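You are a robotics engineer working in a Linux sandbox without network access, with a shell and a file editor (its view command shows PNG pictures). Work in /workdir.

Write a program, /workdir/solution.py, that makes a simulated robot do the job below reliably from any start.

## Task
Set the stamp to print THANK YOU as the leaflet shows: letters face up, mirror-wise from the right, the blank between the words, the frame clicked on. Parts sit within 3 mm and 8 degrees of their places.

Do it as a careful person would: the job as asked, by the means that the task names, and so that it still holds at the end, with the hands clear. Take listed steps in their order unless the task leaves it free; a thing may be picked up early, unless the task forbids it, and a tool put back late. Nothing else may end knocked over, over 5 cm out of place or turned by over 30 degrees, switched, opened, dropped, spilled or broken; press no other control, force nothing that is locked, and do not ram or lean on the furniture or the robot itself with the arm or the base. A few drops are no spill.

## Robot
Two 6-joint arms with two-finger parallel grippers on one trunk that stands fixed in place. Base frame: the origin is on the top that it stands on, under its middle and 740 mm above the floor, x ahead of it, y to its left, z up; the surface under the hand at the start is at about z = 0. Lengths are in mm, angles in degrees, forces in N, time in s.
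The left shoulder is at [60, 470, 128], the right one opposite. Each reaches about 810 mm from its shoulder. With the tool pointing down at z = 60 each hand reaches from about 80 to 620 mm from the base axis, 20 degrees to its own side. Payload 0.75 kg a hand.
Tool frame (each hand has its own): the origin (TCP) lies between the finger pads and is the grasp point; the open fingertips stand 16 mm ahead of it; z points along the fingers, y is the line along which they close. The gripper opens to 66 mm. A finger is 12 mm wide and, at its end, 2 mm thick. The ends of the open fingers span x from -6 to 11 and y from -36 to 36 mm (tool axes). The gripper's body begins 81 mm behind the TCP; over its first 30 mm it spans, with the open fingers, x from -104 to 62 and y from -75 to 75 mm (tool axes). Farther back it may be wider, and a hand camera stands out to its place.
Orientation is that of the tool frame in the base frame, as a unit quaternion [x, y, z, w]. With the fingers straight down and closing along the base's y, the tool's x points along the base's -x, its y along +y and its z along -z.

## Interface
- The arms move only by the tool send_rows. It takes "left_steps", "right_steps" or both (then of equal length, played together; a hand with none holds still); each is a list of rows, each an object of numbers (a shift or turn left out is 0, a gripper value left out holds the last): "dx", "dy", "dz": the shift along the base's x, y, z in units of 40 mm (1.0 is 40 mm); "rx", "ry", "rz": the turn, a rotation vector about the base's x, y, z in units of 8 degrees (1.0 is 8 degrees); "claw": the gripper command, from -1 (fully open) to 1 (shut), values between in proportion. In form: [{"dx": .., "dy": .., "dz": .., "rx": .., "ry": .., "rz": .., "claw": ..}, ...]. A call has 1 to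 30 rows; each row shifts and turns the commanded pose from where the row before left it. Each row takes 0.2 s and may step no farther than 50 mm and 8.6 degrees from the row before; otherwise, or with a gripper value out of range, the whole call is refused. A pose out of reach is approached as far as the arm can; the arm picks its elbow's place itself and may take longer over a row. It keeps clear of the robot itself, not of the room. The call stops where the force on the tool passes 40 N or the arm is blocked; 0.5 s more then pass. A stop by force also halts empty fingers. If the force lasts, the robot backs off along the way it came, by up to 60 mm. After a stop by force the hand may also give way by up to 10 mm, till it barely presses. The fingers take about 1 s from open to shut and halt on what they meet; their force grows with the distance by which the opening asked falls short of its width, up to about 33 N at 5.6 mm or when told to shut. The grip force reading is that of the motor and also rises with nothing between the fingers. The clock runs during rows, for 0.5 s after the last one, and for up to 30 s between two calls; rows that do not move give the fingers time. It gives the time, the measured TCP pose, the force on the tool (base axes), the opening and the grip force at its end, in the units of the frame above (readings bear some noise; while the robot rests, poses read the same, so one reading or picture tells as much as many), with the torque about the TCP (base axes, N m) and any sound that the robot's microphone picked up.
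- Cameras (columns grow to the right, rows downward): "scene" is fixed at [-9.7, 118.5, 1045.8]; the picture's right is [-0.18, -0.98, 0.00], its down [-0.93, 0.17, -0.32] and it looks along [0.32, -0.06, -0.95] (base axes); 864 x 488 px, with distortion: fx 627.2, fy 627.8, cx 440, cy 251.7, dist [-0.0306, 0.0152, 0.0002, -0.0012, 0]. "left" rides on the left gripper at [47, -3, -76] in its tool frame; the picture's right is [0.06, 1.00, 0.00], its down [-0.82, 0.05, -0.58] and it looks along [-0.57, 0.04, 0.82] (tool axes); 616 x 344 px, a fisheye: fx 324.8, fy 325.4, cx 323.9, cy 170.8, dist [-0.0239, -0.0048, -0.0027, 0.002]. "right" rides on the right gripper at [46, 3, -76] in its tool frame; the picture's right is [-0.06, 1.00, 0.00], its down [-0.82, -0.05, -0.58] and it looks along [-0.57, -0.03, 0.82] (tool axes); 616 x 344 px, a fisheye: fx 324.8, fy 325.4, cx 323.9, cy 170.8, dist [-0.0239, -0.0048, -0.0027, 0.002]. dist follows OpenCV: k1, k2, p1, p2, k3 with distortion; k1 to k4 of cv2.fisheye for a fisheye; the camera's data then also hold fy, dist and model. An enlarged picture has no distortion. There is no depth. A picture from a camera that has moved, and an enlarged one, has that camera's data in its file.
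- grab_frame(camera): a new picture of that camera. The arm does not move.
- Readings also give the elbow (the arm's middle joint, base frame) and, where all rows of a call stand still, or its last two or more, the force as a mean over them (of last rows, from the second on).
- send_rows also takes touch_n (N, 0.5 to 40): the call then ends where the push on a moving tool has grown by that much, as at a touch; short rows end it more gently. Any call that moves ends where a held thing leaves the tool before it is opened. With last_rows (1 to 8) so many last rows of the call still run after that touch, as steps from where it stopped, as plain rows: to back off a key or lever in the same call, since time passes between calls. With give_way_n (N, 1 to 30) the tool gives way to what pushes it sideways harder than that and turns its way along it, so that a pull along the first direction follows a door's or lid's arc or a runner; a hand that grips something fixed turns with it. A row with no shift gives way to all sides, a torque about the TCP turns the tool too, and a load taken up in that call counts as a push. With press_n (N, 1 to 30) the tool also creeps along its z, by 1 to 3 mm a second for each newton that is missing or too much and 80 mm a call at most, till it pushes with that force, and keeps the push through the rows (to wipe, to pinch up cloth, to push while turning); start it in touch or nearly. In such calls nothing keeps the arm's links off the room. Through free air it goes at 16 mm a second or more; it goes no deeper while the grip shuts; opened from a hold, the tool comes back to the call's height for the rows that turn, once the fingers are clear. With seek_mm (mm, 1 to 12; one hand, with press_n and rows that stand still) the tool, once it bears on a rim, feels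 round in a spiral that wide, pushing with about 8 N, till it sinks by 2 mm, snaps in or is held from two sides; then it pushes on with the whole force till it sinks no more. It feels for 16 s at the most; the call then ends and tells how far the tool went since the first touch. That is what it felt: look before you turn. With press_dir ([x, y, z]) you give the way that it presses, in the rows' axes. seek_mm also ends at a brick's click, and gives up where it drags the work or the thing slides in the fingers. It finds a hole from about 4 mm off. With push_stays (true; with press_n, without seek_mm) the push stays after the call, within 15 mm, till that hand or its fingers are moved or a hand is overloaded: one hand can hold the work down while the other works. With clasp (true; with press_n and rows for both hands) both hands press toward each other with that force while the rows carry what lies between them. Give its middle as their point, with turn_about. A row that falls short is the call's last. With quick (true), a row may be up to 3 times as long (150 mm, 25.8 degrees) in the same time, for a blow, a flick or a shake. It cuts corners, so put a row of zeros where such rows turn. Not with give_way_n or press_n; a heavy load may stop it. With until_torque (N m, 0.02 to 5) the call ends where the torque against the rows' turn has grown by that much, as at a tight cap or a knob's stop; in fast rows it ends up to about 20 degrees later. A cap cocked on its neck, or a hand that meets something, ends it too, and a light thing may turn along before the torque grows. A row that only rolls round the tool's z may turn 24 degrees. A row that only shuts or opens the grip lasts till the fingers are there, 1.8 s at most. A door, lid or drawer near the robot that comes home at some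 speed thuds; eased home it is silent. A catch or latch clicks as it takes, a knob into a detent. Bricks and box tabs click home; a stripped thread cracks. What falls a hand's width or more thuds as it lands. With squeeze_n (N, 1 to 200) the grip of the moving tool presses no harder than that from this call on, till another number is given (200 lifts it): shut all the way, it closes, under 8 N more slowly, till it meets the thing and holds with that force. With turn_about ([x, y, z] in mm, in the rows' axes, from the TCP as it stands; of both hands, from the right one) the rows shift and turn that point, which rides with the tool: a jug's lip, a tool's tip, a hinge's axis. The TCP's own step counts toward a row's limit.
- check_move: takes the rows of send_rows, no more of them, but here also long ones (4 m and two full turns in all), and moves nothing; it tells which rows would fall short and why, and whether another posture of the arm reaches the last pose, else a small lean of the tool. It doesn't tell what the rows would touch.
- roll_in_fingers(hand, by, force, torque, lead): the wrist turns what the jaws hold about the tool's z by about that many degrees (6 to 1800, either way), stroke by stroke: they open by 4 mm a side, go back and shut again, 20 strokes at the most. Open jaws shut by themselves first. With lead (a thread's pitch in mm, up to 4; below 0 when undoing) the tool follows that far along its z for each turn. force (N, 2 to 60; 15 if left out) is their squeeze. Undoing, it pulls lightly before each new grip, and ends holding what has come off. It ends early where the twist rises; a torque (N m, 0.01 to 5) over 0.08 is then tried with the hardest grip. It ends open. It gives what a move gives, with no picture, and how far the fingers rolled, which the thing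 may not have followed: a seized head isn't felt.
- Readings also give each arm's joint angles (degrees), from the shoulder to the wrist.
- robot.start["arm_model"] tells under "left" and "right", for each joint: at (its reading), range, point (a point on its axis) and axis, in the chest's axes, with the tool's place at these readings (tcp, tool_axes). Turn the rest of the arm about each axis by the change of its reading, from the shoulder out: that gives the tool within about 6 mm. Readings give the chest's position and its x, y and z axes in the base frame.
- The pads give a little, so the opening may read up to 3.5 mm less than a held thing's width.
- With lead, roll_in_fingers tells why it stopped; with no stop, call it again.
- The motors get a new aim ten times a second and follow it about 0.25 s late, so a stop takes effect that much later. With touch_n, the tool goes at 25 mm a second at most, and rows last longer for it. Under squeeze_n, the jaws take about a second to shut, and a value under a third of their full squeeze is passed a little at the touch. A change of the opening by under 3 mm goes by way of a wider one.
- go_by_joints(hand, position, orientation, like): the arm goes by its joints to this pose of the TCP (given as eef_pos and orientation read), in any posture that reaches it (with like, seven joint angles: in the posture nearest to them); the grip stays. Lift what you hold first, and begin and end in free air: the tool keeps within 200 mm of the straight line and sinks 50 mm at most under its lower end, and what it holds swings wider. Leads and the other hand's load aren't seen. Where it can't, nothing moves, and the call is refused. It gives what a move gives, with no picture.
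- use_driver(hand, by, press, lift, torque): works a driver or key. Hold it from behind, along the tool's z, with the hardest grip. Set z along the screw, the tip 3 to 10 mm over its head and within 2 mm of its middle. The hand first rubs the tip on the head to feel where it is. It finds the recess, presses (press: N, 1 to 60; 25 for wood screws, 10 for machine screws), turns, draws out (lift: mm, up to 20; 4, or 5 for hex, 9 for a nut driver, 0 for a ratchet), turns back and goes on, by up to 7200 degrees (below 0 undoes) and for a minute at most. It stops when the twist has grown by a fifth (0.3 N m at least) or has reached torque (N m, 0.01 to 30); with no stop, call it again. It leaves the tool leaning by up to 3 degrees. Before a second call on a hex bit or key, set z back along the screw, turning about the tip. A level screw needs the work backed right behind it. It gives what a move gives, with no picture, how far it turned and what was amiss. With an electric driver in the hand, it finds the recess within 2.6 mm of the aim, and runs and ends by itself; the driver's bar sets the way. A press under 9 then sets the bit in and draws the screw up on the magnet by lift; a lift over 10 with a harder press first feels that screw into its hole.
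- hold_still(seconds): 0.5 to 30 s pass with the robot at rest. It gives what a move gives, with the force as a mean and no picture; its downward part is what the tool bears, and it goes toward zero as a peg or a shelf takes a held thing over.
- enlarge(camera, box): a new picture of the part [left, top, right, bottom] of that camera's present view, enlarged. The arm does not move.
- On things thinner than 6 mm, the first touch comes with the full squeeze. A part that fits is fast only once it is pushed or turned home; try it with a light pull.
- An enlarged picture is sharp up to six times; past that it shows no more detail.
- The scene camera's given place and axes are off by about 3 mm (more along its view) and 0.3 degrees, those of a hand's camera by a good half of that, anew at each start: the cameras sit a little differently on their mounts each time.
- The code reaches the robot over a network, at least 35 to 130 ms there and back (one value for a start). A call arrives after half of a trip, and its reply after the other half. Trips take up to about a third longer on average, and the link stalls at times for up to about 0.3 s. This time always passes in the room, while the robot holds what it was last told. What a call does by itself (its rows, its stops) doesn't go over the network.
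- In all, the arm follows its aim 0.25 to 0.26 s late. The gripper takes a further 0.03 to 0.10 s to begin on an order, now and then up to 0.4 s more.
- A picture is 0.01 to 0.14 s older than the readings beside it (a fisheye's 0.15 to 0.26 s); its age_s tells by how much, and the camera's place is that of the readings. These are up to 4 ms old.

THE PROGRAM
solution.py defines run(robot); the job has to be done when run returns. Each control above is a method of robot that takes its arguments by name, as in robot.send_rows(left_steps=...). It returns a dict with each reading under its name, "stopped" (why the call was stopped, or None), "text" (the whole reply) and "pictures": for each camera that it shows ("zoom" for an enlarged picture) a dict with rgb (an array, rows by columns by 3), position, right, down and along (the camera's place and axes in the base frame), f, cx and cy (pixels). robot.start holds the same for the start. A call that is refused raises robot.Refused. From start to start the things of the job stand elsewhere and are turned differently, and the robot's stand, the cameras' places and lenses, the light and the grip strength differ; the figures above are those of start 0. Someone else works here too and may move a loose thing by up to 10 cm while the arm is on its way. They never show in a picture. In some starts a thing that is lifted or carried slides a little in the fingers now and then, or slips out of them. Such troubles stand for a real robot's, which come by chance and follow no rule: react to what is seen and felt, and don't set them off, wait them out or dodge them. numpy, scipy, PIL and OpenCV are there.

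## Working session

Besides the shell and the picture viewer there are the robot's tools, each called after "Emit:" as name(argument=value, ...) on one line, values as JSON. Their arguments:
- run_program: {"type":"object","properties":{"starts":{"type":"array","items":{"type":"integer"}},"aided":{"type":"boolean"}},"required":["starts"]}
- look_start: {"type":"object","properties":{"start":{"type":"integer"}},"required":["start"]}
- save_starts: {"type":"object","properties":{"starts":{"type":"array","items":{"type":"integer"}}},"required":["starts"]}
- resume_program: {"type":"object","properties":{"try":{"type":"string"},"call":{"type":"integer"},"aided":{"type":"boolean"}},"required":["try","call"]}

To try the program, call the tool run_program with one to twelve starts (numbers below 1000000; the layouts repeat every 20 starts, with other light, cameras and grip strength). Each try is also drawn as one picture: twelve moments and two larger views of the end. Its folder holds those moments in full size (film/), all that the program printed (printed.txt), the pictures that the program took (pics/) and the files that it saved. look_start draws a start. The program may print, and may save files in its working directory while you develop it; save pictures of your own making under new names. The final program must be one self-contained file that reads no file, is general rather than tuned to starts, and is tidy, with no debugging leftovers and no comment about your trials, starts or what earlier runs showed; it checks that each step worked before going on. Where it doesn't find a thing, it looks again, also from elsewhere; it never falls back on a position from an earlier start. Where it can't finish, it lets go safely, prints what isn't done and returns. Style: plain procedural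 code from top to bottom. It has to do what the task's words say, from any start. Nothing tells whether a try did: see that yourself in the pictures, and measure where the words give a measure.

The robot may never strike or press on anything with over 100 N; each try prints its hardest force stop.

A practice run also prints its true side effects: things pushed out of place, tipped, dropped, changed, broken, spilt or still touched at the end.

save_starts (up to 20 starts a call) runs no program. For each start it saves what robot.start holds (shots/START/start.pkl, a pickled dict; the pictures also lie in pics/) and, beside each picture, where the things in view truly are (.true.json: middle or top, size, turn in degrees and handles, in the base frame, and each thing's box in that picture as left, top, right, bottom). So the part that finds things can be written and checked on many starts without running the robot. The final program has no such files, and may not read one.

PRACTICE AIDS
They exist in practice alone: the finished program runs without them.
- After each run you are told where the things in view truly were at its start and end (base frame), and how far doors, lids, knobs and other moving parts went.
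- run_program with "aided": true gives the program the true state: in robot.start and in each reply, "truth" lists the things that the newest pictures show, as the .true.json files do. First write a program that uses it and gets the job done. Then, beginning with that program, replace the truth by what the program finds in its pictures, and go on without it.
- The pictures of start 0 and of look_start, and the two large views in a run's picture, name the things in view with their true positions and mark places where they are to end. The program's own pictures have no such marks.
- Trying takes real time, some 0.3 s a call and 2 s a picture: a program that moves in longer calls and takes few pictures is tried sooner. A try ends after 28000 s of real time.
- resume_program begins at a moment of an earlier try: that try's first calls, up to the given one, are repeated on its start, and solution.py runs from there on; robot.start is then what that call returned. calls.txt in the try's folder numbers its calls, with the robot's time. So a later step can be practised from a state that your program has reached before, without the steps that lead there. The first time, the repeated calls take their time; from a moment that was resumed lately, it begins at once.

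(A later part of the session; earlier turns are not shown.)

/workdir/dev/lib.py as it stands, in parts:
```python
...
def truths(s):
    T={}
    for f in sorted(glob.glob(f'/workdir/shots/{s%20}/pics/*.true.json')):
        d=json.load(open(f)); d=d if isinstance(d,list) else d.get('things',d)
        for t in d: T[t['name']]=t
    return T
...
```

```bash
cd /workdir; cat dev/src/70_job.py
```

```text
# ---------------------------------------------------------------- looking with the hands

def look_from(job, point, distance, margin, arms=None, **wishes):
    """Take a hand camera to where it sees a point; gives the arm and the picture."""
    plan = plan_look(job, point, distance, arms or job.arms, **wishes)
    if plan is None:
        return None, None
    travel(job, plan.arm, plan.poses[0], opening=FULL_OPENING)
    return plan.arm, hand_view(job, plan.arm, [point], margin)


def calibrate_arm(job, arm):
    """Learn the bias of an arm's joints from its view of the holder or the frame."""
    landmarks = [(holder_shape(job.seated), job.holder), (frame_shape(), job.frame and job.frame.pose)]
    for part, T in landmarks:
        view = None if T is None else look_from(job, T[:3, 3], 170, 200, [arm])[1]
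        if view:
            found = locate(view, part, turned(T, range(-10, 11, 2)), 70, tries=6, peaks=2, detail=.4)
            found = true_ends(view, part, refine(view, part, found.pose, 8))
            if merit(found) > .62 and norm(difference(found.pose, T)[:3]) < 40:
                learn_bias(arm, found.pose, T, (2.5, 2.5, 2.5, 1, 1, 1))
                return


def survey_again(job):
    """Look with the scene camera at what the arms hid from it."""
    if job.busy:
        park(job, job.busy)
    for arm in job.arms:
        go_aside(job, arm, second_home(arm))
    survey(job, thorough=job.last_seen is not None)
    for arm in job.arms:
        go_aside(job, arm, home(arm))
    job.surveyed_twice = True


def search_further(job):
    """Look for all that is still missing: once more with the scene camera, then piece by piece with a hand camera."""
    if not job.surveyed_twice:
        return survey_again(job)
    if not job.unsearched:
        job.dead_ends += 1
        raise Mishap("something is missing")
    place = job.unsearched.pop(0)
    arm, view = look_from(job, place, 200, 200)
    if view:
        if job.leaflet is None:
            find_leaflet(job, view)
        nearby = place + grid(110, ((-110, -110), (110, 110)))
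        find_holder_and_frame(job, view, nearby, lambda part, T: view)
        if job.holder is not None or not job.seated:
            for block in blocks_in(job, view, job.last_seen is not None):
                note_block(job, block)


def update_holder(job, view, wide, slack=(10, 10, 10, 1, 1, 5)):
    """Fit the holder near its known pose; a wide view also tells its pockets apart."""
    part = holder_shape(job.seated)
    found = refine(view, part, job.holder, 9 if wide else 4, slack, (-3, 0, 3) if wide else (0,))
    if wide and found.score < .7:
        found = max(found, refine(view, part, job.holder, 22, slack, (-6, -3, 0, 3, 6)), key=merit)
    if wide:
        found = true_ends(view, part, found, slack)
    if found.score < .6:
        raise Mishap("the holder is not where it was")
    job.holder = found.pose


def level_by(job, arm, T, expected, points):
    """Learn the arm's bias from a thing seen at T, if it rests on level ground; gives its corrected pose."""
    ups = [EZ] if points is FRAME_CORNERS else [turn(tilt)[2] for tilt in RESTING_TILTS]
    up = T[:3, :3] @ min(ups, key=lambda way: angle(way, T[2, :3]))
    level = moved(T, np.r_[0, 0, 0, np.degrees(np.cross(up, EZ))])
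    lowest, ground = apply(level, points)[:, 2].min(), surface(job, T[:3, 3])
    if points is FRAME_CORNERS and lowest > ground + BATTEN_HEIGHT / 2:
        ground += BATTEN_HEIGHT
    if angle(up, EZ) > 4 or abs(lowest - ground) > 7 or abs(board_margin(job, T[:3, 3])) < 12:
        return T
    shift = (expected - T)[:3, 3] * [1, 1, 0]
    doubt = 3 if norm(shift) < 9 else 100
    return learn_bias(arm, T, pose(shift) @ lying_on(ground, level, points), (doubt, doubt, 1.5, .7, .7, 5))


def examine_block(job, arm, view, block):
    """Replace what is known of a block by what a close view shows there; gives the new entry, or None."""
    middle = middle_of(block.pose)
    if beside(job.holder, middle) < 8:
        update_holder(job, view, wide=True)
    hide_behind_parts(job, view)
    place = np.r_[middle[:2], surface(job, middle)]
    guesses = [[block.pose], resting_poses(place)] if middle[2] < place[2] + 22 else [[block.pose]]
    found = unseated(job, view, find_blocks(view, guesses, 25, FREE))
    if not any(other.score > .78 and gap_in_view(view, other.pose, block.pose) < 15 for other in found):
        found = distinct(view, found + unseated(job, view, find_blocks(view, [any_poses(middle)], 25, LOOSE)))
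    if not found:
        job.blocks = [other for other in job.blocks if other is not block]
        return None
    new = min(found, key=lambda other: norm(middle_of(other.pose) - middle) - 20 * (other.name == block.name))
    if new.name in SYMMETRIC or (new.name == "H" and new.pose[2, 2] < .9):
        new.pose = nearer_way_round(new.pose, block.pose)
    new.pose, new.checked = level_by(job, arm, new.pose, block.pose, BLOCK_CORNERS), True
    if new.clarity > .6:
        new.clarity = 1.
    note_block(job, new)
    job.blocks = [other for other in job.blocks if other is not block]
    return new


def examine_frame(job, arm, view):
    found = refine(view, frame_shape(), job.frame.pose, 20, yaws=(-4, 0, 4))
    if found.score < .65:
        return None
    job.frame = Record(name="frame", pose=level_by(job, arm, found.pose, job.frame.pose, FRAME_CORNERS))
    return job.frame


def seats_of(name):
    goal = FRAME_SEAT if name == "frame" else seat(WORD.index(name))
    return [goal, goal @ spin(180 * EZ)] if name in SYMMETRIC else [goal]


def seat_error(job, thing):
    """The shift and the turn by which a thing is off its seat, in the holder's axes."""
    errors = [difference(inv(job.holder) @ thing.pose, goal) for goal in seats_of(thing.name)]
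    return min(errors, key=norm)


def is_seated(job, thing):
    error = seat_error(job, thing)
    return norm(error[:2]) < 2.7 and error[2] < 2.7 and norm(error[3:]) < 8


def settle_account(job, block):
    """Count a block as seated if it is; else it stays among the loose ones."""
    if block.name in WORD and is_seated(job, block):
        job.seated = tuple(sorted({*job.seated, WORD.index(block.name)}))
        job.blocks = [other for other in job.blocks if other is not block]
        job.last_seen, job.dead_ends = None, 0
        return True
    return False


def check_letters(job):
    """Look along the whole row; a letter that is not plainly in its pocket is dealt with anew."""
    for indices in ((0, 1, 2, 3), (4, 5, 6, 7, 8)):
        middle = np.mean([middle_of(job.holder @ seat(index)) for index in indices], axis=0)
        arm, view = look_from(job, middle, 100, 65, along=job.holder[:3, 0])
        if view is None:
            continue
        update_holder(job, view, wide=True)
        for index in indices:
            view.covers = [(holder_shape(tuple(sorted(set(job.seated) - {index}))), job.holder)]
            found = fit(view, block_shape(WORD[index]), job.holder @ seat(index), (2, 2, 1, 2, 2, 2))
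            block = Record(name=WORD[index], pose=found.pose, clarity=1., checked=True)
            if found.share and (found.score < .5 or not is_seated(job, block)):
                job.seated = tuple(other for other in job.seated if other != index)
                job.blocks.append(block)
    job.row_checked = len(job.seated) == len(WORD)


# ---------------------------------------------------------------- handling the parts

def grasp(job, arm, thing, grip):
    """Close the fingers on a thing that has just been looked at; tells whether they hold it."""
    goal = thing.pose @ grip.pose @ pose(grip.sink * EZ)
    for attempt in range(5):
        approach(job, arm, goal, -21 * goal[:3, 2], opening=grip.opening)
        off = apply(inv(goal), tool_pose(arm)[:3, 3])
        if norm(off[:2]) < 2 + attempt / 4 and -3 < off[2] < 2:
            break
    if off[2] < -1.2:
        go_on(job, arm, min(-off[2], 3) * goal[:3, 2])
    held = inv(tool_pose(arm)) @ thing.pose
    send(job, arm, [], opening=0, rest=3)
    if abs(arm.opening - grip.width) > 3:
        let_go(job, arm, grip.opening)
        return False
    held[1, 3] -= (held @ grip.pose)[1, 3]
    arm.load, arm.held, arm.grip = thing, held, grip
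    job.blocks = [other for other in job.blocks if other is not thing]
    return True


def let_go(job, arm, opening):
    """Open the fingers and draw them back; what they held is entered where it was left."""
    thing, arm.load = arm.load, None
    if thing:
        thing.pose = tool_pose(arm) @ arm.held
        job.blocks += [thing] * (thing is not job.frame)
    send(job, arm, [], opening=opening, rest=2)
    glide(job, arm, tool_pose(arm) @ pose(-38 * EZ), stride=13, rest=1)


def find_load(job, arm, view):
    """See how the load sits in the fingers; tells whether it was seen."""
    if arm.opening < arm.grip.width - 5:
        raise Mishap("the fingers are empty")
    tool, part = tool_pose(arm), shape_of(arm.load)
    found = locate(view, part, [tool @ arm.held], 3)
    if found.score < .72:
        pivot = tool @ pose((3, 0, 8))
        slid = [pivot @ pose(depth * EZ) @ spin(tilt * EY) @ inv(pivot) @ tool @ arm.held
                for depth, tilt in product((-3, 0, 3, 6), (-30, -20, -10, -4, 0, 4, 10, 20, 30))]
        found = max(found, locate(view, part, slid, 6, tries=6), key=lambda fitted: fitted.score)
    if found.score > .55:
        arm.held = inv(tool) @ found.pose
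    arm.load.pose = tool @ arm.held
    return found.score > .55


def compare_with_seat(job, arm, goal, wide):
    """See the load and the holder in one picture; tells whether the load was seen."""
    thing = arm.load
    around = corners((-30, 0, 12), (30, 0, 12)) * (3 if wide else 1, 1, 1)
    view = hand_view(job, arm, np.vstack([apply(tool_pose(arm) @ arm.held, corners_of(thing)),
                                          apply(job.holder @ goal, around)]), 20)
    view.covers = [(holder_shape(job.seated), job.holder)] * (not wide)
    seen = find_load(job, arm, view)
    update_holder(job, masking(view, solids_of(shape_of(thing), thing.pose)), wide)
    return seen


def misfit(job, arm, goal):
    """How far the load is above its seat, and how far its farthest corner is beside that."""
    base = corners_of(arm.load)[:8:2]
    off = apply(inv(job.holder) @ tool_pose(arm) @ arm.held, base) - apply(goal, base)
    return off[:, 2].mean(), abs(off[:, :2]).max()


def insert(job, arm, goal):
    """Lower the load onto its seat and let go; tells whether it went down."""
    thing = arm.load
    rim, release = (LETTER_HEIGHT - POCKET_DEPTH, 4) if thing is job.frame else (POCKET_DEPTH, 2.5)

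    def tool_at(height):
        return job.holder @ pose(height * EZ) @ goal @ inv(arm.held)

    travel(job, arm, tool_at(rim + 27), 16 * EZ)
    seen = compare_with_seat(job, arm, goal, wide=True)
    for attempt in range(14):
        up = job.holder[:3, 2]
        room = clearance(obstacles(job, thing), tool_at(release + 2), round(arm.grip.width) + 6)
        if not seen or room < -.5 or posture(arm, tool_at(rim), 2) is None:
            return False
        approach(job, arm, tool_at(rim + 4.5), 17 * up)
        height, aside = misfit(job, arm, goal)
        if aside < 1.5 + .1 * attempt:
            seen = compare_with_seat(job, arm, goal, wide=False)
            height, aside = misfit(job, arm, goal)
        if seen and aside < .9 + .05 * attempt:
            go_on(job, arm, (rim - 5.5 - height) * up)
            seen = compare_with_seat(job, arm, goal, wide=False)
            height, aside = misfit(job, arm, goal)
            if height < rim - 2.8 and aside < 3.5:
                go_on(job, arm, min(0, release - height) * up)
                let_go(job, arm, arm.grip.opening)
                return True
        glide(job, arm, pose(max(0, rim + 8 - height) * up) @ tool_pose(arm), stride=6) if height < rim + 1 else None
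    return False


def set_down(job, arm, rest):
    """Leave the load at rest in a free place."""
    thing = arm.load
    travel(job, arm, raised(release_pose(thing, rest, arm.held)[0], 14), 16 * EZ)
    find_load(job, arm, hand_view(job, arm, apply(tool_pose(arm) @ arm.held, corners_of(thing)), 20))
    approach(job, arm, raised(release_pose(thing, rest, arm.held)[0], -1), 15 * EZ)
    let_go(job, arm, arm.grip.opening)
    thing.pose = rest


def set_aside(job, arm):
    """Get rid of the load in the easiest free place, in whichever way it will rest there."""
    thing, options = arm.load, []
    for rest in free_poses(job, thing, RESTING_TILTS[:1] if thing is job.frame else RESTING_TILTS[:5]):
        tool, tip = release_pose(thing, rest, arm.held)
        options.append((tip + 40 * (rest[2, 2] < .9), arm, arm.grip.opening, (tool,), rest))
    plan = cheapest(obstacles(job, thing), options)
    if plan is None:
        job.dead_ends += 1
        raise Mishap("there is no free place")
    set_down(job, arm, plan.detail)


def move_on(job, thing):
    """Take a thing one step toward its seat: there, or to a place from which that is easier."""
    plan = plan_move(job, thing, seats_of(thing.name) if thing.name else [])
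    if plan is None and thing is not job.frame and not thing.checked:
        return inspect(job, thing)
    if plan is None:
        job.dead_ends += 1
        raise Mishap(f"there is no way to grip the {thing.name or 'block'}")
    arm, grip, tool = plan.arm, plan.detail.grip, plan.poses[0]
    travel(job, arm, tool @ LOOK_BACK, -16 * tool[:3, 2], opening=min(grip.opening + 14, FULL_OPENING))
    view = hand_view(job, arm, apply(thing.pose, corners_of(thing)), 32)
    seen = examine_frame(job, arm, view) if thing is job.frame else examine_block(job, arm, view, thing)
    if seen is None:
        job.last_seen = thing.pose[:3, 3] * [1, 1, 0]
        job.failures.append((arm.hand, tool))
        raise Mishap(f"the {thing.name or 'block'} is not where it was")
    change = difference(seen.pose, thing.pose)
    if settle_account(job, seen) or seen.name != thing.name or norm(change[:3]) > 12 or norm(change[3:]) > 14:
        return
    if clearance(obstacles(job, seen), seen.pose @ grip.pose, grip.opening) < -1 or not grasp(job, arm, seen, grip):
        job.failures.append((arm.hand, tool))
    elif plan.detail.seat is None:
        set_down(job, arm, plan.detail.rest)
    elif insert(job, arm, plan.detail.seat):
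        confirm_seat(job, arm, seen)
    else:
        job.failures.append((arm.hand, plan.poses[1]))
        set_aside(job, arm)


def confirm_seat(job, arm, thing):
    """After letting go, see where the thing has come to rest."""
    part, goal = shape_of(thing), nearer_way_round(job.holder @ seats_of(thing.name)[0], thing.pose)
    view, goal = hand_view(job, arm, apply(goal, corners_of(thing)), 35), inv(job.holder) @ goal
    update_holder(job, masking(view, solids_of(part, job.holder @ goal)), False, (10, 10, 10, .3, .3, 5))
    view.covers = [(holder_shape(job.seated), job.holder)]
    found = locate(view, part, [raised(job.holder @ goal, height) for height in (0, 5, 10)], 2, (3, 3, 3, 3, 3, 3))
    thing.pose = found.pose
    if found.score > .55:
        settle_account(job, thing)


def advance_letter(job, name):
    """Take the next step toward seating a letter: find it, make sure of it, or move it."""
    named = [block for block in job.blocks if block.name == name]
    unchecked = sorted((block for block in job.blocks if not block.checked), key=lambda block: block.clarity)
    unreadable = [block for block in job.blocks if block.checked and block.name is None]
    spares_found = SPARES <= {block.name for block in job.blocks if block.clarity > .8}
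    if named:
        block = max(named, key=lambda other: other.clarity)
        if block.clarity > .8 or block.checked or block.pose[2, 2] > .9:
            return move_on(job, block)
        return inspect(job, block)
    if unchecked and unchecked[0].clarity < .8:
        return inspect(job, unchecked[0])
    if unreadable and spares_found:
        return move_on(job, unreadable[0])
    if unchecked and (not job.unsearched or len(job.blocks) + len(job.seated) >= BLOCK_COUNT and job.surveyed_twice):
        return inspect(job, unchecked[0])
    return search_further(job)


def inspect(job, block):
    """Look at a block's letter from close by."""
    block.checked = True
    arm, view = look_from(job, middle_of(block.pose), 75, 45, facing=block.pose[:3, 2])
    seen = view and examine_block(job, arm, view, block)
    if seen:
        settle_account(job, seen)
    elif view:
        job.phantoms.append(block.pose)


def press_frame(job):
    """Press on both rails of the frame, in the middle and then toward its ends, till it clicks; then look at it."""
    for x, force in ((0, 10), (0, 20), (55, 14), (-55, 14)):
        top = job.holder @ FRAME_SEAT @ pose((x, 0, 0))
        options = [(abs(pitch) + 10 * (arm is not job.busy) + .05 * norm(difference(T, tool_pose(arm))[3:]), arm, 26,
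                    (raised(T, 6),), T) for arm, yaw, pitch in product(job.arms, (0, 180), (0, -12, 12, -22, 22))
                   for T in [top @ pose(axes=turn(yaw * EZ) @ turn(pitch * EY) @ DOWN) @ pose((-3, 0, -16))]]
        plan = cheapest(obstacles(job, job.frame), options)
        if plan and not job.clicked:
            arm, snaps = plan.arm, job.snaps
            travel(job, arm, raised(plan.detail, 38), 16 * EZ, opening=26)
            update_holder(job, hand_view(job, arm, [top[:3, 3]], 90), wide=True)
            tool = job.holder @ FRAME_SEAT @ pose((x, 0, 0)) @ inv(top) @ plan.detail
            approach(job, arm, raised(tool, 4), 17 * EZ)
            send(job, arm, [], rest=8, press_n=force, press_dir=(-job.holder[:3, 2]).tolist())
            arm.command, job.clicked = forward(arm, arm.joints)[0], job.snaps > snaps
            glide(job, arm, raised(tool_pose(arm), 45), stride=13, rest=1)
            confirm_seat(job, arm, job.frame)
            park(job, arm)


def advance_frame(job):
    error = seat_error(job, job.frame)
    if norm(error[:2]) < 5 and error[2] < 9 and norm(error[3:]) < 7 and not job.pressed:
        press_frame(job)
        job.pressed = True
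    else:
        job.pressed = False
        move_on(job, job.frame)


def recover(job):
    """After a mishap: rise, get out of the way, look at everything again and put down what is still held."""
    arm = job.busy
    if arm:
        if arm.load and arm.opening < arm.grip.width - 5:
            job.last_seen, arm.load = tool_pose(arm)[:3, 3] * [1, 1, 0], None
        glide(job, arm, raised(tool_pose(arm), 12))
        park(job, arm)
    if job.holder is not None:
        job.last_holder, job.holder = job.holder, None
    if job.frame is not None and all(arm.load is not job.frame for arm in job.arms):
        job.last_frame, job.frame = job.frame.pose, None
    survey(job, thorough=False)
    for arm in job.arms:
        if arm.load:
            set_aside(job, arm)
    job.upset = job.surveyed_twice = False


def next_step(job):
    missing = [name for index, name in enumerate(WORD) if index not in job.seated]
    if job.upset:
        recover(job)
    elif job.holder is None or job.frame is None:
        search_further(job)
    elif any(arm.doubt is None and not arm.calibrated for arm in job.arms):
        for arm in job.arms:
            arm.calibrated = True
            calibrate_arm(job, arm)
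    elif missing:
        advance_letter(job, missing[0])
    elif not job.row_checked:
        check_letters(job)
    else:
        advance_frame(job)


def start_job(robot):
    job = Record(robot=robot, arms=[make_arm(robot.start, hand) for hand in ("left", "right")], busy=None,
                 scene=make_view(robot.start["pictures"]["scene"]), levelling=np.eye(4),
                 board=None, leaflet=None, holder=None, frame=None, blocks=[], seated=(),
                 unsearched=[], phantoms=[], failures=[], last_seen=None, last_holder=None, last_frame=None,
                 dead_ends=0, snaps=0,
                 upset=False, surveyed_twice=False, row_checked=False, pressed=False, clicked=False)
    for arm in job.arms:
        go_aside(job, arm, home(arm))
        calibrate_mount(job, arm)
    level_scene(job)
    survey(job, thorough=False)
    return job


def run(robot):
    job = start_job(robot)
    for _ in range(120):
        if job.clicked or job.dead_ends > 3:
            break
        try:
            next_step(job)
        except Mishap as mishap:
            print("Looking again:", mishap)
            job.upset = True
    if job.busy:
        park(job, job.busy)
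    missing = [name for index, name in enumerate(WORD) if index not in job.seated]
    if job.clicked and not missing:
        print("The stamp is set to THANK YOU and the frame is clicked on.")
    else:
        print("Not done:", ", ".join(missing + ["the frame"] * (not job.clicked)))
```

```bash
cd /workdir; cat dev/trace.py dev/build.py dev/lib.py dev/lg.sh dev/ed.py dev/j2.py dev/j3.py
```

```text
# ================= DEV ONLY
import pickle, traceback, time, copy
np.set_printoptions(precision=1, suppress=True, linewidth=200)
DEV = Record(calls=0, t=0, depth=0, view=None, views=0, truth={}, log=[], cpu0=time.process_time(), states=[], job=None)
def say(*a):
    with open('log.txt','a') as f: print(f"[{DEV.calls:3d} {DEV.t:6.1f}s cpu{time.process_time()-DEV.cpu0:5.0f}]"+'  '*DEV.depth, *a, file=f)
class Recorder:
    def __init__(s, robot): s.robot=robot; s.start=robot.start; s.Refused=robot.Refused
    def __getattr__(s, name):
        def call(**kw):
            r=getattr(s.robot,name)(**kw)
            DEV.calls+=1; DEV.t=r.get('time_s',DEV.t)
            for t in r.get('truth') or []: DEV.truth[t['name']]=t
            k={a:b for a,b in r.items() if a!='pictures'}
            k['pictures']={c:{a:(b if a!='rgb' else cv2.imencode('.png',b)[1]) for a,b in p.items()} for c,p in (r.get('pictures') or {}).items() if c=='zoom'}
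            DEV.log.append((name,kw,k))
            if r.get('stopped'): say('STOPPED',r['stopped'])
            for l in r.get('text','').split('\n'):
                if 'heard' in l: say('HEARD',l)
            return r
        return call
def overlay(name, view, items):
    im=view.image.astype(np.uint8).copy()
    im[cv2.morphologyEx(view.masked,cv2.MORPH_GRADIENT,np.ones((2,2),np.uint8))>0]=(255,255,0)
    covers,view.covers=view.covers,[]
    for part,T in items:
        P,px,n,w=visible_edges(view,part,T)
        for u in px[in_sight(view,P)]: cv2.circle(im,(int(u[0]*16),int(u[1]*16)),14,(0,255,0),-1,cv2.LINE_AA,4)
    view.covers=covers
    cv2.imwrite(f'o{DEV.calls:03d}_{name}.jpg',im[:,:,::-1])
def P(T):
    if T is None: return 'None'
    return f"{T[:3,3]} h{heading(T):.1f} z{np.round(T[:3,2],2).tolist()}"
def B(b):
    if b is None: return 'None'
    return f"{b.name} {P(b.pose)} cl{getattr(b,'clarity',0):.2f} sc{getattr(b,'score',0):.2f}"
def all_parts(job):
    return known_parts(job)+[(shape_of(a.load),a.load.pose) for a in job.arms if a.load and a.load is not job.frame]
def wrap(name, before=None, after=None):
    f=globals()[name]
    def g(*a,**k):
        if before: say(name, before(*a,**k))
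        DEV.depth+=1
        try: r=f(*a,**k)
        finally: DEV.depth-=1
        if after:
            m=after(r,*a,**k)
            if m is not None: say('=',name, m)
        return r
    globals()[name]=g
def setview(r,*a,**k): DEV.view=r
wrap('hand_view',after=setview)
def ov(name):
    overlay(name,DEV.view,all_parts(DEV.job)); return ''
def a_survey(r,job,*a,**k):
    DEV.job=job
    say('holder',P(job.holder)); say('frame',B(job.frame)); say('leaflet',P(job.leaflet)); say('board',P(job.board))
    for b in job.blocks: say('  ',B(b))
    return ''
wrap('survey',lambda *a,**k:'',a_survey)
wrap('calibrate_arm',lambda job,arm:arm.hand,lambda r,job,arm:f"bias {arm.bias} mount {arm.mount[:3,3]}"+ov('calib'))
wrap('search_further',lambda job:job.unsearched[:1],lambda r,job:ov('search'))
wrap('inspect',lambda job,b:B(b))
wrap('move_on',lambda job,b:B(b))
wrap('plan_move',None,lambda r,*a:'None' if r is None else f"{r.arm.hand} cost {r.cost:.0f} seat {r.detail.seat is not None} grip {P(r.detail.grip.pose)} tool {P(r.poses[0])} -> {P(r.poses[1])}")
wrap('examine_block',None,lambda r,job,arm,*a:B(r)+f" bias {arm.bias}"+ov('exam'))
wrap('examine_frame',None,lambda r,job,arm,*a:B(r)+f" bias {arm.bias}"+ov('examf'))
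wrap('grasp',None,lambda r,job,arm,*a:f"{r} open {arm.opening} held {difference(arm.held,inv(arm.grip.pose)) if r else ''}")
wrap('insert',lambda *a:'',lambda r,*a:r)
wrap('set_down',lambda job,arm,rest:P(rest),lambda r,*a:ov('setdown'))
wrap('set_aside',lambda *a:'')
wrap('compare_with_seat',None,lambda r,job,arm,goal,wide:f"{'W' if wide else ''}{'' if r else 'UNSEEN'} err {difference(inv(job.holder)@arm.load.pose,goal)} held {difference(arm.held,inv(arm.grip.pose))} holder {P(job.holder)} sc {DEV.sc[-3:]}"+ov('cmp'))
wrap('approach',None,lambda r,job,arm,goal,*a,**k:f"{difference(tool_pose(arm),goal)[:3]}")
wrap('survey_again',lambda *a:'')
DEV.sc=[]
def a_sc(r,*a,**k): DEV.sc=DEV.sc[-5:]+[round(float(r.score),2)]
wrap('refine',None,a_sc); wrap('locate',None,a_sc)
wrap('confirm_seat',None,lambda r,job,arm,t:f"{seat_error(job,t)} seated {job.seated} sc {DEV.sc[-3:]}"+ov('conf'))
wrap('check_letters',lambda *a:'',lambda r,job:f"{job.seated}"+ov('row'))
wrap('press_frame',lambda *a:'',lambda r,job:job.clicked)
wrap('recover',lambda *a:'')
def b_step(job):
    DEV.job=job
    s=copy.copy(job); s.robot=None; s.scene=None
    DEV.states.append((DEV.calls,pickle.dumps(s)))
    return '-'*20
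_next=next_step
def next_step(job):
    b_step(job)
    try: _next(job)
    except Mishap as m:
        say('MISHAP',m)
        try: ov('mishap')
        except Exception: pass
        raise
    if DEV.t>LIMIT: raise SystemError('time limit')
LIMIT=900
_run=run
def run(robot):
    try: _run(Recorder(robot))
    except Exception:
        say(traceback.format_exc()); print(traceback.format_exc()[-700:])
    finally:
        print('time',DEV.t,'calls',DEV.calls,'cpu',round(time.process_time()-DEV.cpu0))
        st={a:b for a,b in robot.start.items()}
        pickle.dump((st,DEV.log,DEV.states),open('log.pkl','wb'))
import sys,glob
tail=sys.argv[1:]
src=''.join(open(f).read() for f in sorted(glob.glob('/workdir/dev/src/[0-9]*.py')))
open('/workdir/dev/core.py','w').write(src)
if tail!=['none']:
    open('/workdir/solution.py','w').write(src+''.join(open('/workdir/dev/'+t).read() for t in tail))
import sys; sys.path.insert(0,'/workdir/dev')
from core import *
import pickle,json,glob,time
exec(open('/workdir/dev/devlib.py').read().split('class Recorder')[0]); exec('def overlay'+open('/workdir/dev/devlib.py').read().split('def overlay')[1].split('def grip')[0])
def undist_scene(p):
    K=np.array([[p['f'],0,p['cx']],[0,p['fy'],p['cy']],[0,0,1]]); K2=K.copy(); K2[1,1]=p['f']
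    q=dict(p); q['rgb']=cv2.undistort(p['rgb'],K,np.array(p['dist']),None,K2); return q
def truths(s):
    T={}
    for f in sorted(glob.glob(f'/workdir/shots/{s%20}/pics/*.true.json')):
        d=json.load(open(f)); d=d if isinstance(d,list) else d.get('things',d)
        for t in d: T[t['name']]=t
    return T
def pic(p):
    p=dict(p); p['rgb']=cv2.imdecode(p['rgb'],1); return p
def wrap(a,m=360): return (a+m/2)%m-m/2
class Fake:
    """scene camera from the tiles of run 005"""
    def __init__(s,n):
        s.start=pickle.load(open(f'/workdir/shots/{n}/start.pkl','rb')); s.truth,am,log=pickle.load(open(f'/workdir/runs/005_start{n}/log.pkl','rb'))
        s.full=undist_scene([e[3] for e in log if e[0]=='pic' and e[2]=='full'][0]); s.tiles=[e[3] for e in log if e[0]=='pic' and e[2]=='tile']; s.n=0
    def enlarge(s,camera,box):
        s.n+=1; p=s.full; w=max(box[2]-box[0],(box[3]-box[1])*16/9); k=864/w; c=np.array([box[0]+box[2],box[1]+box[3]])/2
        q=dict(p,f=p['f']*k,cx=431.5+(p['cx']-c[0])*k,cy=242.5+(p['cy']-c[1])*k); im=np.zeros((486,864,3),np.uint8)
        for t in [p]+s.tiles:
            z=q['f']/t['f']; src=t['rgb'] if z>.8 else cv2.GaussianBlur(t['rgb'],(0,0),.4/z)
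            M=np.float32([[z,0,q['cx']-z*t['cx']],[0,z,q['cy']-z*t['cy']]]); m=np.zeros(src.shape[:2],np.uint8); m[2:-2,2:-2]=1
            m=cv2.warpAffine(m,M,(864,486),flags=0)>0; im[m]=cv2.warpAffine(src,M,(864,486),flags=cv2.INTER_CUBIC)[m]
        q['rgb']=im; return dict(pictures=dict(zoom=q))
def views(*runs,kind=None):
    out=[]
    for run in runs:
        for d in pickle.load(open(f'/workdir/runs/{run}/views.pkl','rb')):
            if kind is None or d['kind'] in kind: out.append(Record(**d))
    return out
def view_of(d):
    return Record(camera=d.camera,image=cv2.imdecode(d.png,1).astype(np.float32),blurred={},maps={},focal=d.focal,centre=d.centre,masked=cv2.imdecode(d.mask,0),covers=[])
R10=('010_start0','010_start1','010_start3','010_start6')
import functools
@functools.cache
def runlog(run): return pickle.load(open(f'/workdir/runs/{run}/log.pkl','rb'))
def state(run,n):
    """the job at the last step that began at or before call n"""
    st,log,states=runlog(run); return pickle.loads([s for k,s in states if k<=n][-1] if states[0][0]<=n else states[0][1])
class One:
    def __init__(s,run,n): s.start,log,_=runlog(run); s.r=log[n-1][2]
    def enlarge(s,**k): return dict(s.r,pictures=dict(zoom=pic(s.r['pictures']['zoom'])))
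def hand_at(run,n,job):
    st,log,_=runlog(run); hand=log[n-1][1]['camera']; arm=[a for a in job.arms if a.hand==hand][0]
    if not hasattr(arm,'given_mount'): arm.given_mount=make_arm(st,hand).mount
    take_reading(arm,[r for name,kw,r in log[:n] if hand+'_eef_pos' in r][-1]); job.robot=One(run,n)
    return arm,hand_view(job,arm,[tool_pose(arm)[:3,3]])
def fake(n):
    """scene camera from run 005 (int) or from the first survey of a traced run"""
    if isinstance(n,int):
        r=Fake(n); r.truths=truths(n); return r
    st,log,states=runlog(n); r=Fake.__new__(Fake); r.start=st; r.n=0
    P=[pic(x['pictures']['zoom']) for name,kw,x in log[:states[0][0]] if name=='enlarge' and kw['camera']=='scene']
    r.full=P[0]; r.tiles=sorted(P[1:],key=lambda p:p['f']); r.truths=truths(int(n.split('start')[1])); return r
def fake_job(n):
    r=fake(n); arms=[make_arm(r.start,h) for h in('left','right')]
    for a in arms: a.joints=posture(a,raised(home(a),6))
    return Record(robot=r,arms=arms,scene=make_view(r.start['pictures']['scene']),levelling=np.eye(4),board=None,leaflet=None,holder=None,frame=None,blocks=[],seated=(),unsearched=[],phantoms=[],failures=[],last_seen=None,busy=None,last_holder=None,last_frame=None)
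#!/bin/bash
# lg.sh run from to [pattern]
sed -E 's/cpu +[0-9]+//; s/ +/ /g; s/\[ /[/g; s/compare_with_seat/cmp/; s/examine_/ex_/; s/ holder \[[^]]*\] h[-0-9.]+ z\[[^]]*\] sc/ sc/; s/z\[-?0.0, -?0.0, 1.0\]/up/g' runs/$1/log.txt | awk -v a=${2:-0} -v b=${3:-99999} '{n=$1; gsub(/\[/,"",n); if (n+0>=a && n+0<=b) print}' | grep -v -E '^\[[0-9 .s]+\] (leaflet|board|[A-Z] \[|blank \[|= survey|insert $|= set_down)' | grep -E "${4:-.}" | cut -c1-190
import re
class F:
    def __init__(s,name):
        import glob
        s.p=glob.glob(f'/workdir/dev/src/{name}*')[0] if name[0].isdigit() else name; s.s=open(s.p).read()
    def rep(s,a,b):
        assert s.s.count(a)==1,(s.s.count(a),a); s.s=s.s.replace(a,b); s.save()
    def cut(s,name,new):
        m=re.search(r'^def '+name+r'\(.*?(?=^def |^@cache|^# ---|\Z)',s.s,re.S|re.M); assert m,name
        s.s=s.s[:m.start()]+(new.strip('\n')+'\n\n\n' if new else '')+s.s[m.end():]; s.save()
    def save(s): open(s.p,'w').write(s.s.rstrip('\n')+'\n')
"""collect close views of lying or blank blocks with their true pose (by vote over views) -> close.pkl"""
from lib import *
import re,os
out=[]
for run in sys.argv[1:]:
    st,log,states=runlog(run); groups={}
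    for f in sorted(glob.glob(f'/workdir/runs/{run}/o*_exam.jpg')):
        n=int(os.path.basename(f)[1:4]); job=state(run,n-1); arm,v=hand_at(run,n,job); tr={}
        for name,kw,r in log[:n]:
            for t in r.get('truth') or []: tr[t['name']]=t
        B=[t for t in tr.values() if 'block' in t['name'] and in_sight(v,np.array([t['centre']]))[0]]
        if not B: continue
        t=min(B,key=lambda t:norm(project(v,t['centre'])-v.masked.shape[0]/2))
        if not(t['tilt']>10 or 'blank' in t['name']) and n%4: continue
        key=(t['name'],tuple(t['centre']))
        if len(groups.get(key,[]))>=5: continue
        m=np.array(t['centre']); place=np.r_[m[:2],surface(job,m)]; hide_behind_parts(job,v)
        H=slide_search(v,block_shape(None),resting_poses(place),20,1.1,2); part=block_shape('blank' if 'blank' in t['name'] else None)
        F=sorted([fit(v,part,T,FREE,2) for s,T in H[:14]],key=lambda f:-f.score)
        F=[f for f in F if abs(angle(f.pose[:3,2],EZ)-t['tilt'])<7 and norm(middle_of(f.pose)-m)<16]
        groups.setdefault(key,[]).append((n,F,[T for s,T in H[:14]],place,t))
    for key,G in groups.items():
        allf=[f for g in G for f in g[1][:3]]
        if not allf: continue
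        z=max(allf,key=lambda f:sum(max([o.score for o in g[1] if angle(o.pose[:3,2],f.pose[:3,2])<20],default=.3) for g in G)).pose
        for n,F,H,place,t in G:
            job=state(run,n-1); arm,v=hand_at(run,n,job)
            out.append(dict(run=run,n=n,name='blank' if 'blank' in t['name'] else t['name'][7].upper(),T=z,place=place,tilt=t['tilt'],png=log[n-1][2]['pictures']['zoom']['rgb'],camera=v.camera,focal=v.focal,centre=v.centre,mask=cv2.imencode('.png',v.masked)[1]))
pickle.dump(out,open(f'close_{sys.argv[1]}.pkl','wb')); print(len(out))
from lib import *
import core
np.set_printoptions(precision=2,suppress=True,linewidth=220)
D=[Record(**d) for f in sorted(glob.glob('/workdir/dev/close_*.pkl')) for d in pickle.load(open(f,'rb'))]
def right(T,d): return angle(T[:3,2],d.T[:3,2])<15 and min(angle(T[:3,0],s*d.T[:3,0]) for s in(1,-1))<15 and norm(middle_of(T)-middle_of(d.T))<13
def evaluate(score=lambda v,part,f:f.score,show=False):
    R=[]
    for d in D:
        v=view_of(d); part=core.block_shape('blank' if d.name=='blank' else None)
        H=core.slide_search(v,core.block_shape(None),resting_poses(d.place),20,1.1,2)
        F=[core.fit(v,part,T,FREE,2) for s,T in H[:12]]; S=[score(v,part,f) for f in F]
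        R.append((max([s for s,f in zip(S,F) if right(f.pose,d)],default=0),max([s for s,f in zip(S,F) if not right(f.pose,d) and gap_in_view(v,f.pose,d.T)<15],default=0)))
    R=np.array(R); gap=R[:,0]-R[:,1]; k=np.argsort(gap)[:7]
    print(len(R),'true pct',np.percentile(R[:,0],(2,10,50)),'false pct',np.percentile(R[:,1],(50,90,100)),'gap pct',np.percentile(gap,(10,25,50)),' '.join(f"{D[i].run[9:]}/{D[i].n}{D[i].name[0]}:{R[i,0]:.2f}-{R[i,1]:.2f}" for i in k))
if __name__=='__main__': evaluate()
```

```bash
cd /workdir; cat > dev/k1.py <<'E'
from lib import *
for s in range(20):
    T=truths(s)
    print(s,[(k,np.round(t.get('centre',t.get('top',[0,0,0]))).tolist()) for k,t in T.items() if 'block' not in k and 'frame' not in k])
E
cd dev; python build.py none; python k1.py; cat e1.py
```

```text
0 [('letter holder', [239.0, -110.0, 25.0]), ('stamp project board', [340.0, -25.0, 9.0]), ('stamp leaflet', [618.0, -96.0, 133.0])]
1 [('letter holder', [192.0, 35.0, 23.0]), ('stamp project board', [340.0, -25.0, 9.0]), ('stamp leaflet', [601.0, 71.0, 133.0])]
2 [('letter holder', [233.0, -55.0, 25.0]), ('stamp project board', [340.0, -25.0, 9.0]), ('stamp leaflet', [609.0, -88.0, 133.0])]
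3 [('letter holder', [243.0, 44.0, 25.0]), ('stamp project board', [344.0, -37.0, 9.0]), ('stamp leaflet', [587.0, -19.0, 133.0])]
4 [('letter holder', [282.0, -25.0, 25.0]), ('stamp project board', [340.0, -25.0, 9.0]), ('stamp leaflet', [608.0, -91.0, 133.0])]
5 [('letter holder', [221.0, -100.0, 25.0]), ('stamp project board', [340.0, -25.0, 9.0]), ('stamp leaflet', [609.0, -114.0, 133.0])]
6 [('letter holder', [282.0, -25.0, 25.0]), ('stamp project board', [340.0, -25.0, 9.0]), ('stamp leaflet', [590.0, 82.0, 133.0])]
7 [('letter holder', [194.0, -63.0, 23.0]), ('stamp project board', [340.0, -25.0, 9.0]), ('stamp leaflet', [589.0, -77.0, 133.0])]
8 [('letter holder', [203.0, -56.0, 24.0]), ('stamp project board', [340.0, -25.0, 9.0]), ('stamp leaflet', [623.0, 7.0, 133.0])]
9 [('letter holder', [282.0, -25.0, 25.0]), ('stamp project board', [340.0, -25.0, 9.0]), ('stamp leaflet', [592.0, -60.0, 133.0])]
10 [('letter holder', [282.0, -25.0, 25.0]), ('stamp project board', [340.0, -25.0, 9.0]), ('stamp leaflet', [607.0, -5.0, 133.0])]
11 [('letter holder', [283.0, -10.0, 25.0]), ('stamp project board', [341.0, -10.0, 9.0]), ('stamp leaflet', [588.0, -73.0, 133.0])]
12 [('letter holder', [177.0, 2.0, 22.0]), ('stamp project board', [340.0, -25.0, 9.0]), ('stamp leaflet', [593.0, -141.0, 133.0])]
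13 [('letter holder', [239.0, -98.0, 25.0]), ('stamp project board', [340.0, -25.0, 9.0]), ('stamp leaflet', [605.0, 90.0, 133.0])]
14 [('letter holder', [282.0, -25.0, 25.0]), ('stamp project board', [340.0, -25.0, 9.0]), ('stamp leaflet', [599.0, -122.0, 133.0])]
15 [('letter holder', [213.0, 35.0, 24.0]), ('stamp project board', [341.0, -16.0, 9.0]), ('stamp leaflet', [606.0, 60.0, 133.0])]
16 [('letter holder', [216.0, -32.0, 25.0]), ('stamp project board', [340.0, -25.0, 9.0]), ('stamp leaflet', [614.0, -31.0, 133.0])]
17 [('letter holder', [269.0, -118.0, 25.0]), ('stamp project board', [340.0, -35.0, 9.0]), ('stamp leaflet', [623.0, -37.0, 133.0])]
18 [('letter holder', [217.0, -21.0, 25.0]), ('stamp project board', [340.0, -25.0, 9.0]), ('stamp leaflet', [615.0, -91.0, 133.0])]
19 [('letter holder', [282.0, -25.0, 25.0]), ('stamp project board', [340.0, -25.0, 9.0]), ('stamp leaflet', [609.0, -29.0, 133.0])]
# planner on the true layouts
from lib import *
def true_job(s,rng):
    st=pickle.load(open(f'/workdir/shots/{s}/start.pkl','rb')); T=truths(s)
    job=Record(arms=[make_arm(st,h) for h in('left','right')],busy=None,seated=(),blocks=[])
    t=T['stamp project board']; job.board=pose((*t['centre'][:2],9),turn(EZ*t['yaw']))
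    t=T['stamp leaflet']; job.leaflet=pose((*t['centre'][:2],0),turn(EZ*t['yaw']))@pose((0,-96.5,0))@spin(60*EX)
    job.holder=truth_pose(T['letter holder']); job.frame=Record(name='frame',pose=truth_pose(T['retaining frame']))
    for n,t in T.items():
        if 'block' in n:
            P=truth_pose(t)
            if t['tilt']>45: P=lying_on(surface(job,np.array(t['centre'])),pose(t['centre'])@spin(rng.uniform(0,360)*EZ)@spin(RESTING_TILTS[rng.integers(2)+(1 if t['tilt']<95 else 3)])@pose(-BLOCK_MIDDLE))
            job.blocks.append(Record(name='blank' if 'blank' in n else n.split()[1].upper(),pose=P))
    return job
if __name__=='__main__':
  for s in map(int,sys.argv[1:]):
    job=true_job(s,np.random.default_rng(s)); t0=time.time(); out=[]
    for name in WORD+['frame']:
        th=job.frame if name=='frame' else next((b for b in job.blocks if b.name==name),None)
        if th is None: out.append(name+'?'); continue
        txt=name[0]+('~' if th.pose[2,2]<.9 else '')
        for k in range(4):
            p=plan_move(job,th,seats_of(name))
            if p is None: txt+=f' NONE{th.pose[:2,3]}'; break
            txt+=f"{p.arm.hand[0].upper() if k==0 else p.arm.hand[0]}{p.cost:.0f}"
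            if p.detail.seat is not None: break
            th.pose=p.detail.rest; txt+='>'
        out.append(txt)
        if name!='frame': job.blocks=[b for b in job.blocks if b is not th]; job.seated+=(WORD.index(name),)
    print(s,' '.join(out),f'{time.time()-t0:.0f}s',[b.name for b in job.blocks if b.pose[2,2]<.9],flush=True)
```

```bash
cd /workdir; bash dev/lg.sh 012_start20 0 130 | head -120
```

```text
[6 4.0s ] survey 
[21 4.0s ] holder [241.7 -102.5 35.4] h-7.4 z[-0.01, 0.01, 1.0]
[21 4.0s ] frame frame [386.6 -26. 24.6] h-90.5 z[-0.0, 0.01, 1.0] cl0.00 sc0.00
[21 4.0s ] None [473.1 -98.7 7.2] h8.0 z[0.78, 0.63, 0.0] cl0.00 sc0.86
[21 4.0s ] calibrate_arm left
[23 59.5s ] = calibrate_arm bias [0.1 -0.6 0.9 -0.8 -0.6 -0.1] mount [47.4 -1.7 -77.2]
[23 59.5s ] calibrate_arm right
[27 67.7s ] = calibrate_arm bias [0.3 -0.6 -0.1 0.8 -0.4 0.5] mount [48. 2.3 -79.4]
[27 67.7s ] move_on T [464.3 -371.1 0. ] h-177.7 up cl1.00 sc0.98
[27 67.7s ] = plan_move right cost 11 seat True grip [-3. 0. 32.2] h-0.0 z[0.0, 0.0, -1.0] tool [467.3 -371. 32.2] h-177.7 z[0.0, 0.0, -1.0] -> [313.1 -111.5 56.3] h-7.4 z[0.01, -0.01, -1.0]
[28 72.5s ] = approach [-0.5 1.1 -0.2]
[29 72.5s ] = ex_block T [464.7 -368.3 0.1] h-177.2 up cl1.00 sc0.99 bias [-0.2 -1. 0.5 1. -0.7 -0.1]
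[30 76.1s ] = approach [0.3 -1.4 -0.7]
[33 79.8s ] = grasp False open 25.6 held 
[33 79.8s ] move_on T [464.7 -368.3 0.1] h-177.2 up cl1.00 sc0.99
[33 79.8s ] = plan_move right cost 24 seat True grip [5.1 0. 31.4] h180.0 z[-0.21, 0.0, -0.98] tool [459.7 -368.5 31.5] h2.8 z[0.21, 0.01, -0.98] -> [321.1 -112.6 55.6] h172.5 z[-0.2, 0.01, 
[35 87.7s ] = approach [-0.1 -1.4 -0.2]
[36 87.7s ] = ex_block T [463.3 -369. -0.2] h-177.7 up cl1.00 sc1.06 bias [-0.2 -0.9 0.2 1. -0.7 0. ]
[37 91.1s ] = approach [1. 0.7 0.1]
[40 95.8s ] = grasp False open 25.6 held 
[40 95.8s ] move_on T [463.3 -369. -0.2] h-177.7 up cl1.00 sc1.06
[40 95.8s ] = plan_move right cost 33 seat True grip [-3. 0. 32.2] h-0.0 z[0.0, 0.0, -1.0] tool [466.4 -368.8 32. ] h-177.7 z[-0.0, -0.0, -1.0] -> [313.1 -111.5 56.3] h-7.4 z[0.01, -0.01, -1
[42 103.9s ] = approach [-0.8 0. 0.8]
[43 103.9s ] = ex_block T [464.9 -368.2 0.3] h-177.9 up cl1.00 sc0.99 bias [-0.2 -1. 0.4 1. -0.7 -0. ]
[44 107.2s ] = approach [0.4 -0.2 -0.3]
[47 111.0s ] = grasp False open 25.6 held 
[47 111.0s ] move_on T [464.9 -368.2 0.3] h-177.9 up cl1.00 sc0.99
[47 111.0s ] = plan_move right cost 36 seat True grip [4.1 0. 31.8] h180.0 z[-0.1, 0.0, -0.99] tool [460.8 -368.3 32.1] h2.1 z[0.1, 0.0, -0.99] -> [320.1 -112.4 56.1] h172.6 z[-0.1, 0.0, -1.
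[49 119.1s ] = approach [-0.9 0.1 1.8]
[50 119.1s ] = ex_block T [462.6 -367.9 0.2] h-178.4 up cl1.00 sc1.03 bias [-0.3 -0.8 0.2 1. -0.8 -0.1]
[51 122.1s ] = approach [0.1 1.8 0.9]
[52 123.5s ] = grasp True open 13.6 held [-0.4 0.2 0.9 -0.3 -0.1 -0.2]
[54 131.7s ] = approach [-1.7 1.7 -2.1]
[55 131.7s ] = cmp W err [-7. 1.4 39.7 0.1 5.6 -0.6] held [2.6 -0. -4.1 -0.4 5.8 0.3] sc [0.89, 0.81, 0.81]
[56 134.2s ] = approach [1.9 -0.1 1.6]
[57 136.2s ] = approach [-0.2 0.6 -2.4]
[58 136.2s ] = cmp err [0.1 0.3 8.4 -0.8 -0.1 0. ] held [2.7 -0. -4.1 -0.4 6.1 0.3] sc [0.83, 0.79, 0.8]
[60 137.4s ] = cmp err [-0.1 0.3 7.2 -0.8 0.1 -0. ] held [2.8 -0. -4. -0.4 6.3 0.4] sc [0.81, 0.78, 0.78]
[63 141.4s ] = insert True
[64 141.4s ] = confirm_seat [-0.3 0. 0.6 0.1 0.2 0.5] seated (0,) sc [0.82, 0.82, 0.83]
[64 141.4s ] move_on H [315.4 342.9 0. ] h132.4 up cl1.00 sc1.00
[64 141.4s ] = plan_move left cost 38 seat False grip [3. 0. 32.2] h180.0 z[0.0, 0.0, -1.0] tool [313.4 345.2 32.2] h-47.6 z[0.0, -0.0, -1.0] -> [184.7 34.7 32.2] h180.0 z[0.0, 0.0, -1.0]
[67 156.7s ] = approach [-0. -1.2 2. ]
[68 156.7s ] = ex_block H [313.9 344.6 0.1] h132.8 up cl1.00 sc0.99 bias [-0.1 0.1 -0.6 -0.4 0.2 -0.3]
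[69 160.7s ] = approach [0.9 0.8 -0.5]
[70 162.2s ] = grasp True open 13.6 held [-0. -0.1 -0.5 0.2 -0.1 0.3]
[70 162.2s ] set_down [181.7 34.7 0. ] h0.0 up
[71 168.7s ] = approach [0.7 2.2 -3.3]
[73 170.6s ] = approach [-0. -1. 3.2]
[75 174.0s ] move_on H [181.7 34.7 0. ] h0.0 up cl1.00 sc0.99
[75 174.0s ] = plan_move right cost 9 seat True grip [-3. 0. 32.2] h-0.0 z[0.0, 0.0, -1.0] tool [178.7 34.7 32.2] h-0.0 z[0.0, 0.0, -1.0] -> [298.5 -108.8 56.1] h-7.2 z[-0.01, -0.0, -1.0]
[79 186.1s ] = approach [2.4 -0.9 -3.9]
[80 186.1s ] = ex_block H [182. 34.9 0.2] h-0.1 up cl1.00 sc1.05 bias [-0.3 -0.8 0.3 1.1 -0.8 -0.1]
[81 189.5s ] = approach [0.2 0. 0.7]
[82 191.0s ] = grasp True open 13.6 held [-0.2 -0.1 0.7 0.1 0.1 -0.1]
[83 194.4s ] = approach [0.1 1.8 1.4]
[84 194.4s ] = cmp W err [3.9 2.3 41.3 0.1 0.2 -0.5] held [1.4 -0.1 -4. -0.2 0.3 0.3] sc [0.93, 0.88, 0.88]
[85 197.0s ] = approach [0. 0.3 0.7]
[86 197.0s ] = cmp err [-2.1 -0.1 12.3 0.1 -0.1 -0. ] held [1.4 -0.1 -4. -0.3 0.2 0.4] sc [0.91, 0.88, 0.88]
[88 200.3s ] = approach [2.4 -0.6 -0.3]
[89 202.3s ] = approach [-0. 1. 0.6]
[90 202.3s ] = cmp err [-2.1 0.8 12.6 0.3 -0.1 0.2] held [1.4 -0. -4. -0.3 0.2 0.4] sc [0.92, 0.86, 0.86]
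[92 205.5s ] = approach [-0.3 -0.3 -0.7]
[93 205.5s ] = cmp err [-1.8 -0.6 11.7 -0. -0.2 0.2] held [1.4 -0.1 -4.2 -0.2 0.2 0.3] sc [0.89, 0.88, 0.88]
[95 208.8s ] = approach [-0.3 -0.9 -0.4]
[96 208.8s ] = cmp err [-1.6 -1.4 11.4 0.3 -0. -0. ] held [1.5 -0.1 -4.3 -0.2 0.1 0.3] sc [0.89, 0.84, 0.84]
[98 212.3s ] = approach [-1.2 0.4 -0.2]
[99 212.3s ] = cmp err [-3.2 0.2 11.8 0.1 -0.2 -0. ] held [1.4 -0. -4. -0.3 0.2 0.3] sc [0.92, 0.87, 0.87]
[101 215.7s ] = approach [1.2 -0.8 0.8]
[102 215.7s ] = cmp err [-0.9 -0.5 13.1 0.4 0.2 -0.2] held [1.4 -0.1 -4.2 -0.2 0.1 0.2] sc [0.89, 0.87, 0.87]
[104 217.2s ] = cmp err [-0.2 -0.3 6.5 0.5 -0.1 -0.4] held [1.6 -0.1 -4.3 -0.1 0.4 0.5] sc [0.91, 0.87, 0.87]
[107 221.1s ] = insert True
[108 221.1s ] = confirm_seat [0.1 0.2 -0. -0. -0.1 -0.1] seated (0, 1) sc [0.83, 0.83, 0.93]
[108 221.1s ] move_on A [435.4 -16.5 9. ] h-4.0 up cl1.00 sc1.03
[108 221.1s ] = plan_move right cost 38 seat True grip [-1.5 0. 32.8] h180.0 z[0.41, 0.0, -0.91] tool [433.9 -16.4 41.8] h176.0 z[0.41, -0.03, -0.91] -> [277.2 -106.7 56.2] h172.9 z[0.41, -0
[109 228.5s ] = approach [-1.9 -0.7 -2.1]
[110 228.5s ] = ex_block A [438. -15.9 9.5] h-4.0 up cl1.00 sc1.01 bias [-0.3 -0.8 0.4 1.4 -0.7 -0. ]
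[111 232.3s ] = approach [1.9 -0. -1.5]
[112 234.7s ] = approach [0.6 -0.7 -0.3]
[115 239.4s ] = grasp False open 25.6 held 
[115 239.4s ] move_on A [438. -15.9 9.5] h-4.0 up cl1.00 sc1.01
[115 239.4s ] = plan_move right cost 46 seat True grip [-7. 0. 30.4] h-0.0 z[0.41, -0.0, -0.91] tool [431. -15.3 39.8] h-4.0 z[0.41, -0.03, -0.91] -> [271.8 -106. 53.7] h-7.1 z[0.41, -0.05, 
[117 247.2s ] = approach [0.5 -0.3 0. ]
[118 247.2s ] = ex_block A [435.1 -17.4 8.4] h-4.0 z[-0.04, 0.0, 1.0] cl1.00 sc1.06 bias [-0.5 -0.8 0.1 2.1 -0.6 -0.4]
[119 250.2s ] = approach [-0.9 -1. -2.7]
[120 252.6s ] = approach [-1. -0.3 0.3]
[123 256.9s ] = grasp False open 25.6 held 
[123 256.9s ] move_on A [435.1 -17.4 8.4] h-4.0 z[-0.04, 0.0, 1.0] cl1.00 sc1.06
[123 256.9s ] = plan_move right cost 58 seat True grip [-3.2 0. 36.5] h180.0 z[0.41, 0.0, -0.91] tool [430.6 -17.2 44.7] h176.0 z[0.44, -0.03, -0.9] -> [275.6 -106.4 59.8] h172.9 z[0.41, -0.
[125 264.8s ] = approach [-1.6 0.3 1.1]
[126 264.8s ] = ex_block A [436.6 -18.3 9.2] h-2.0 z[0.01, -0.0, 1.0] cl1.00 sc0.96 bias [-0.4 -0.7 0.2 2. -0.7 -0.4]
[127 267.9s ] = approach [0.4 -2.9 -1.7]
[128 270.3s ] = approach [0.3 -0.3 -3.3]
[129 272.6s ] = approach [2.9 2.3 2.6]
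[130 275.0s ] = approach [-1.1 -0.8 -2.1]
 File "solution.py", line 1877, in run
 try: _run(Recorder(robot))
 ~~~~^^^^^^^^^^^^^^^^^
 File "solution.py", line 1765, in run
 next_step(job)
 ~~~~~~~~~^^^^^
 File "solution.py", line 1873, in next_step
 if DEV.t>LIMIT: raise SystemError('time limit')
 ^^^^^^^^^^^^^^^^^^^^^^^^^^^^^^^
SystemError: time limit
```

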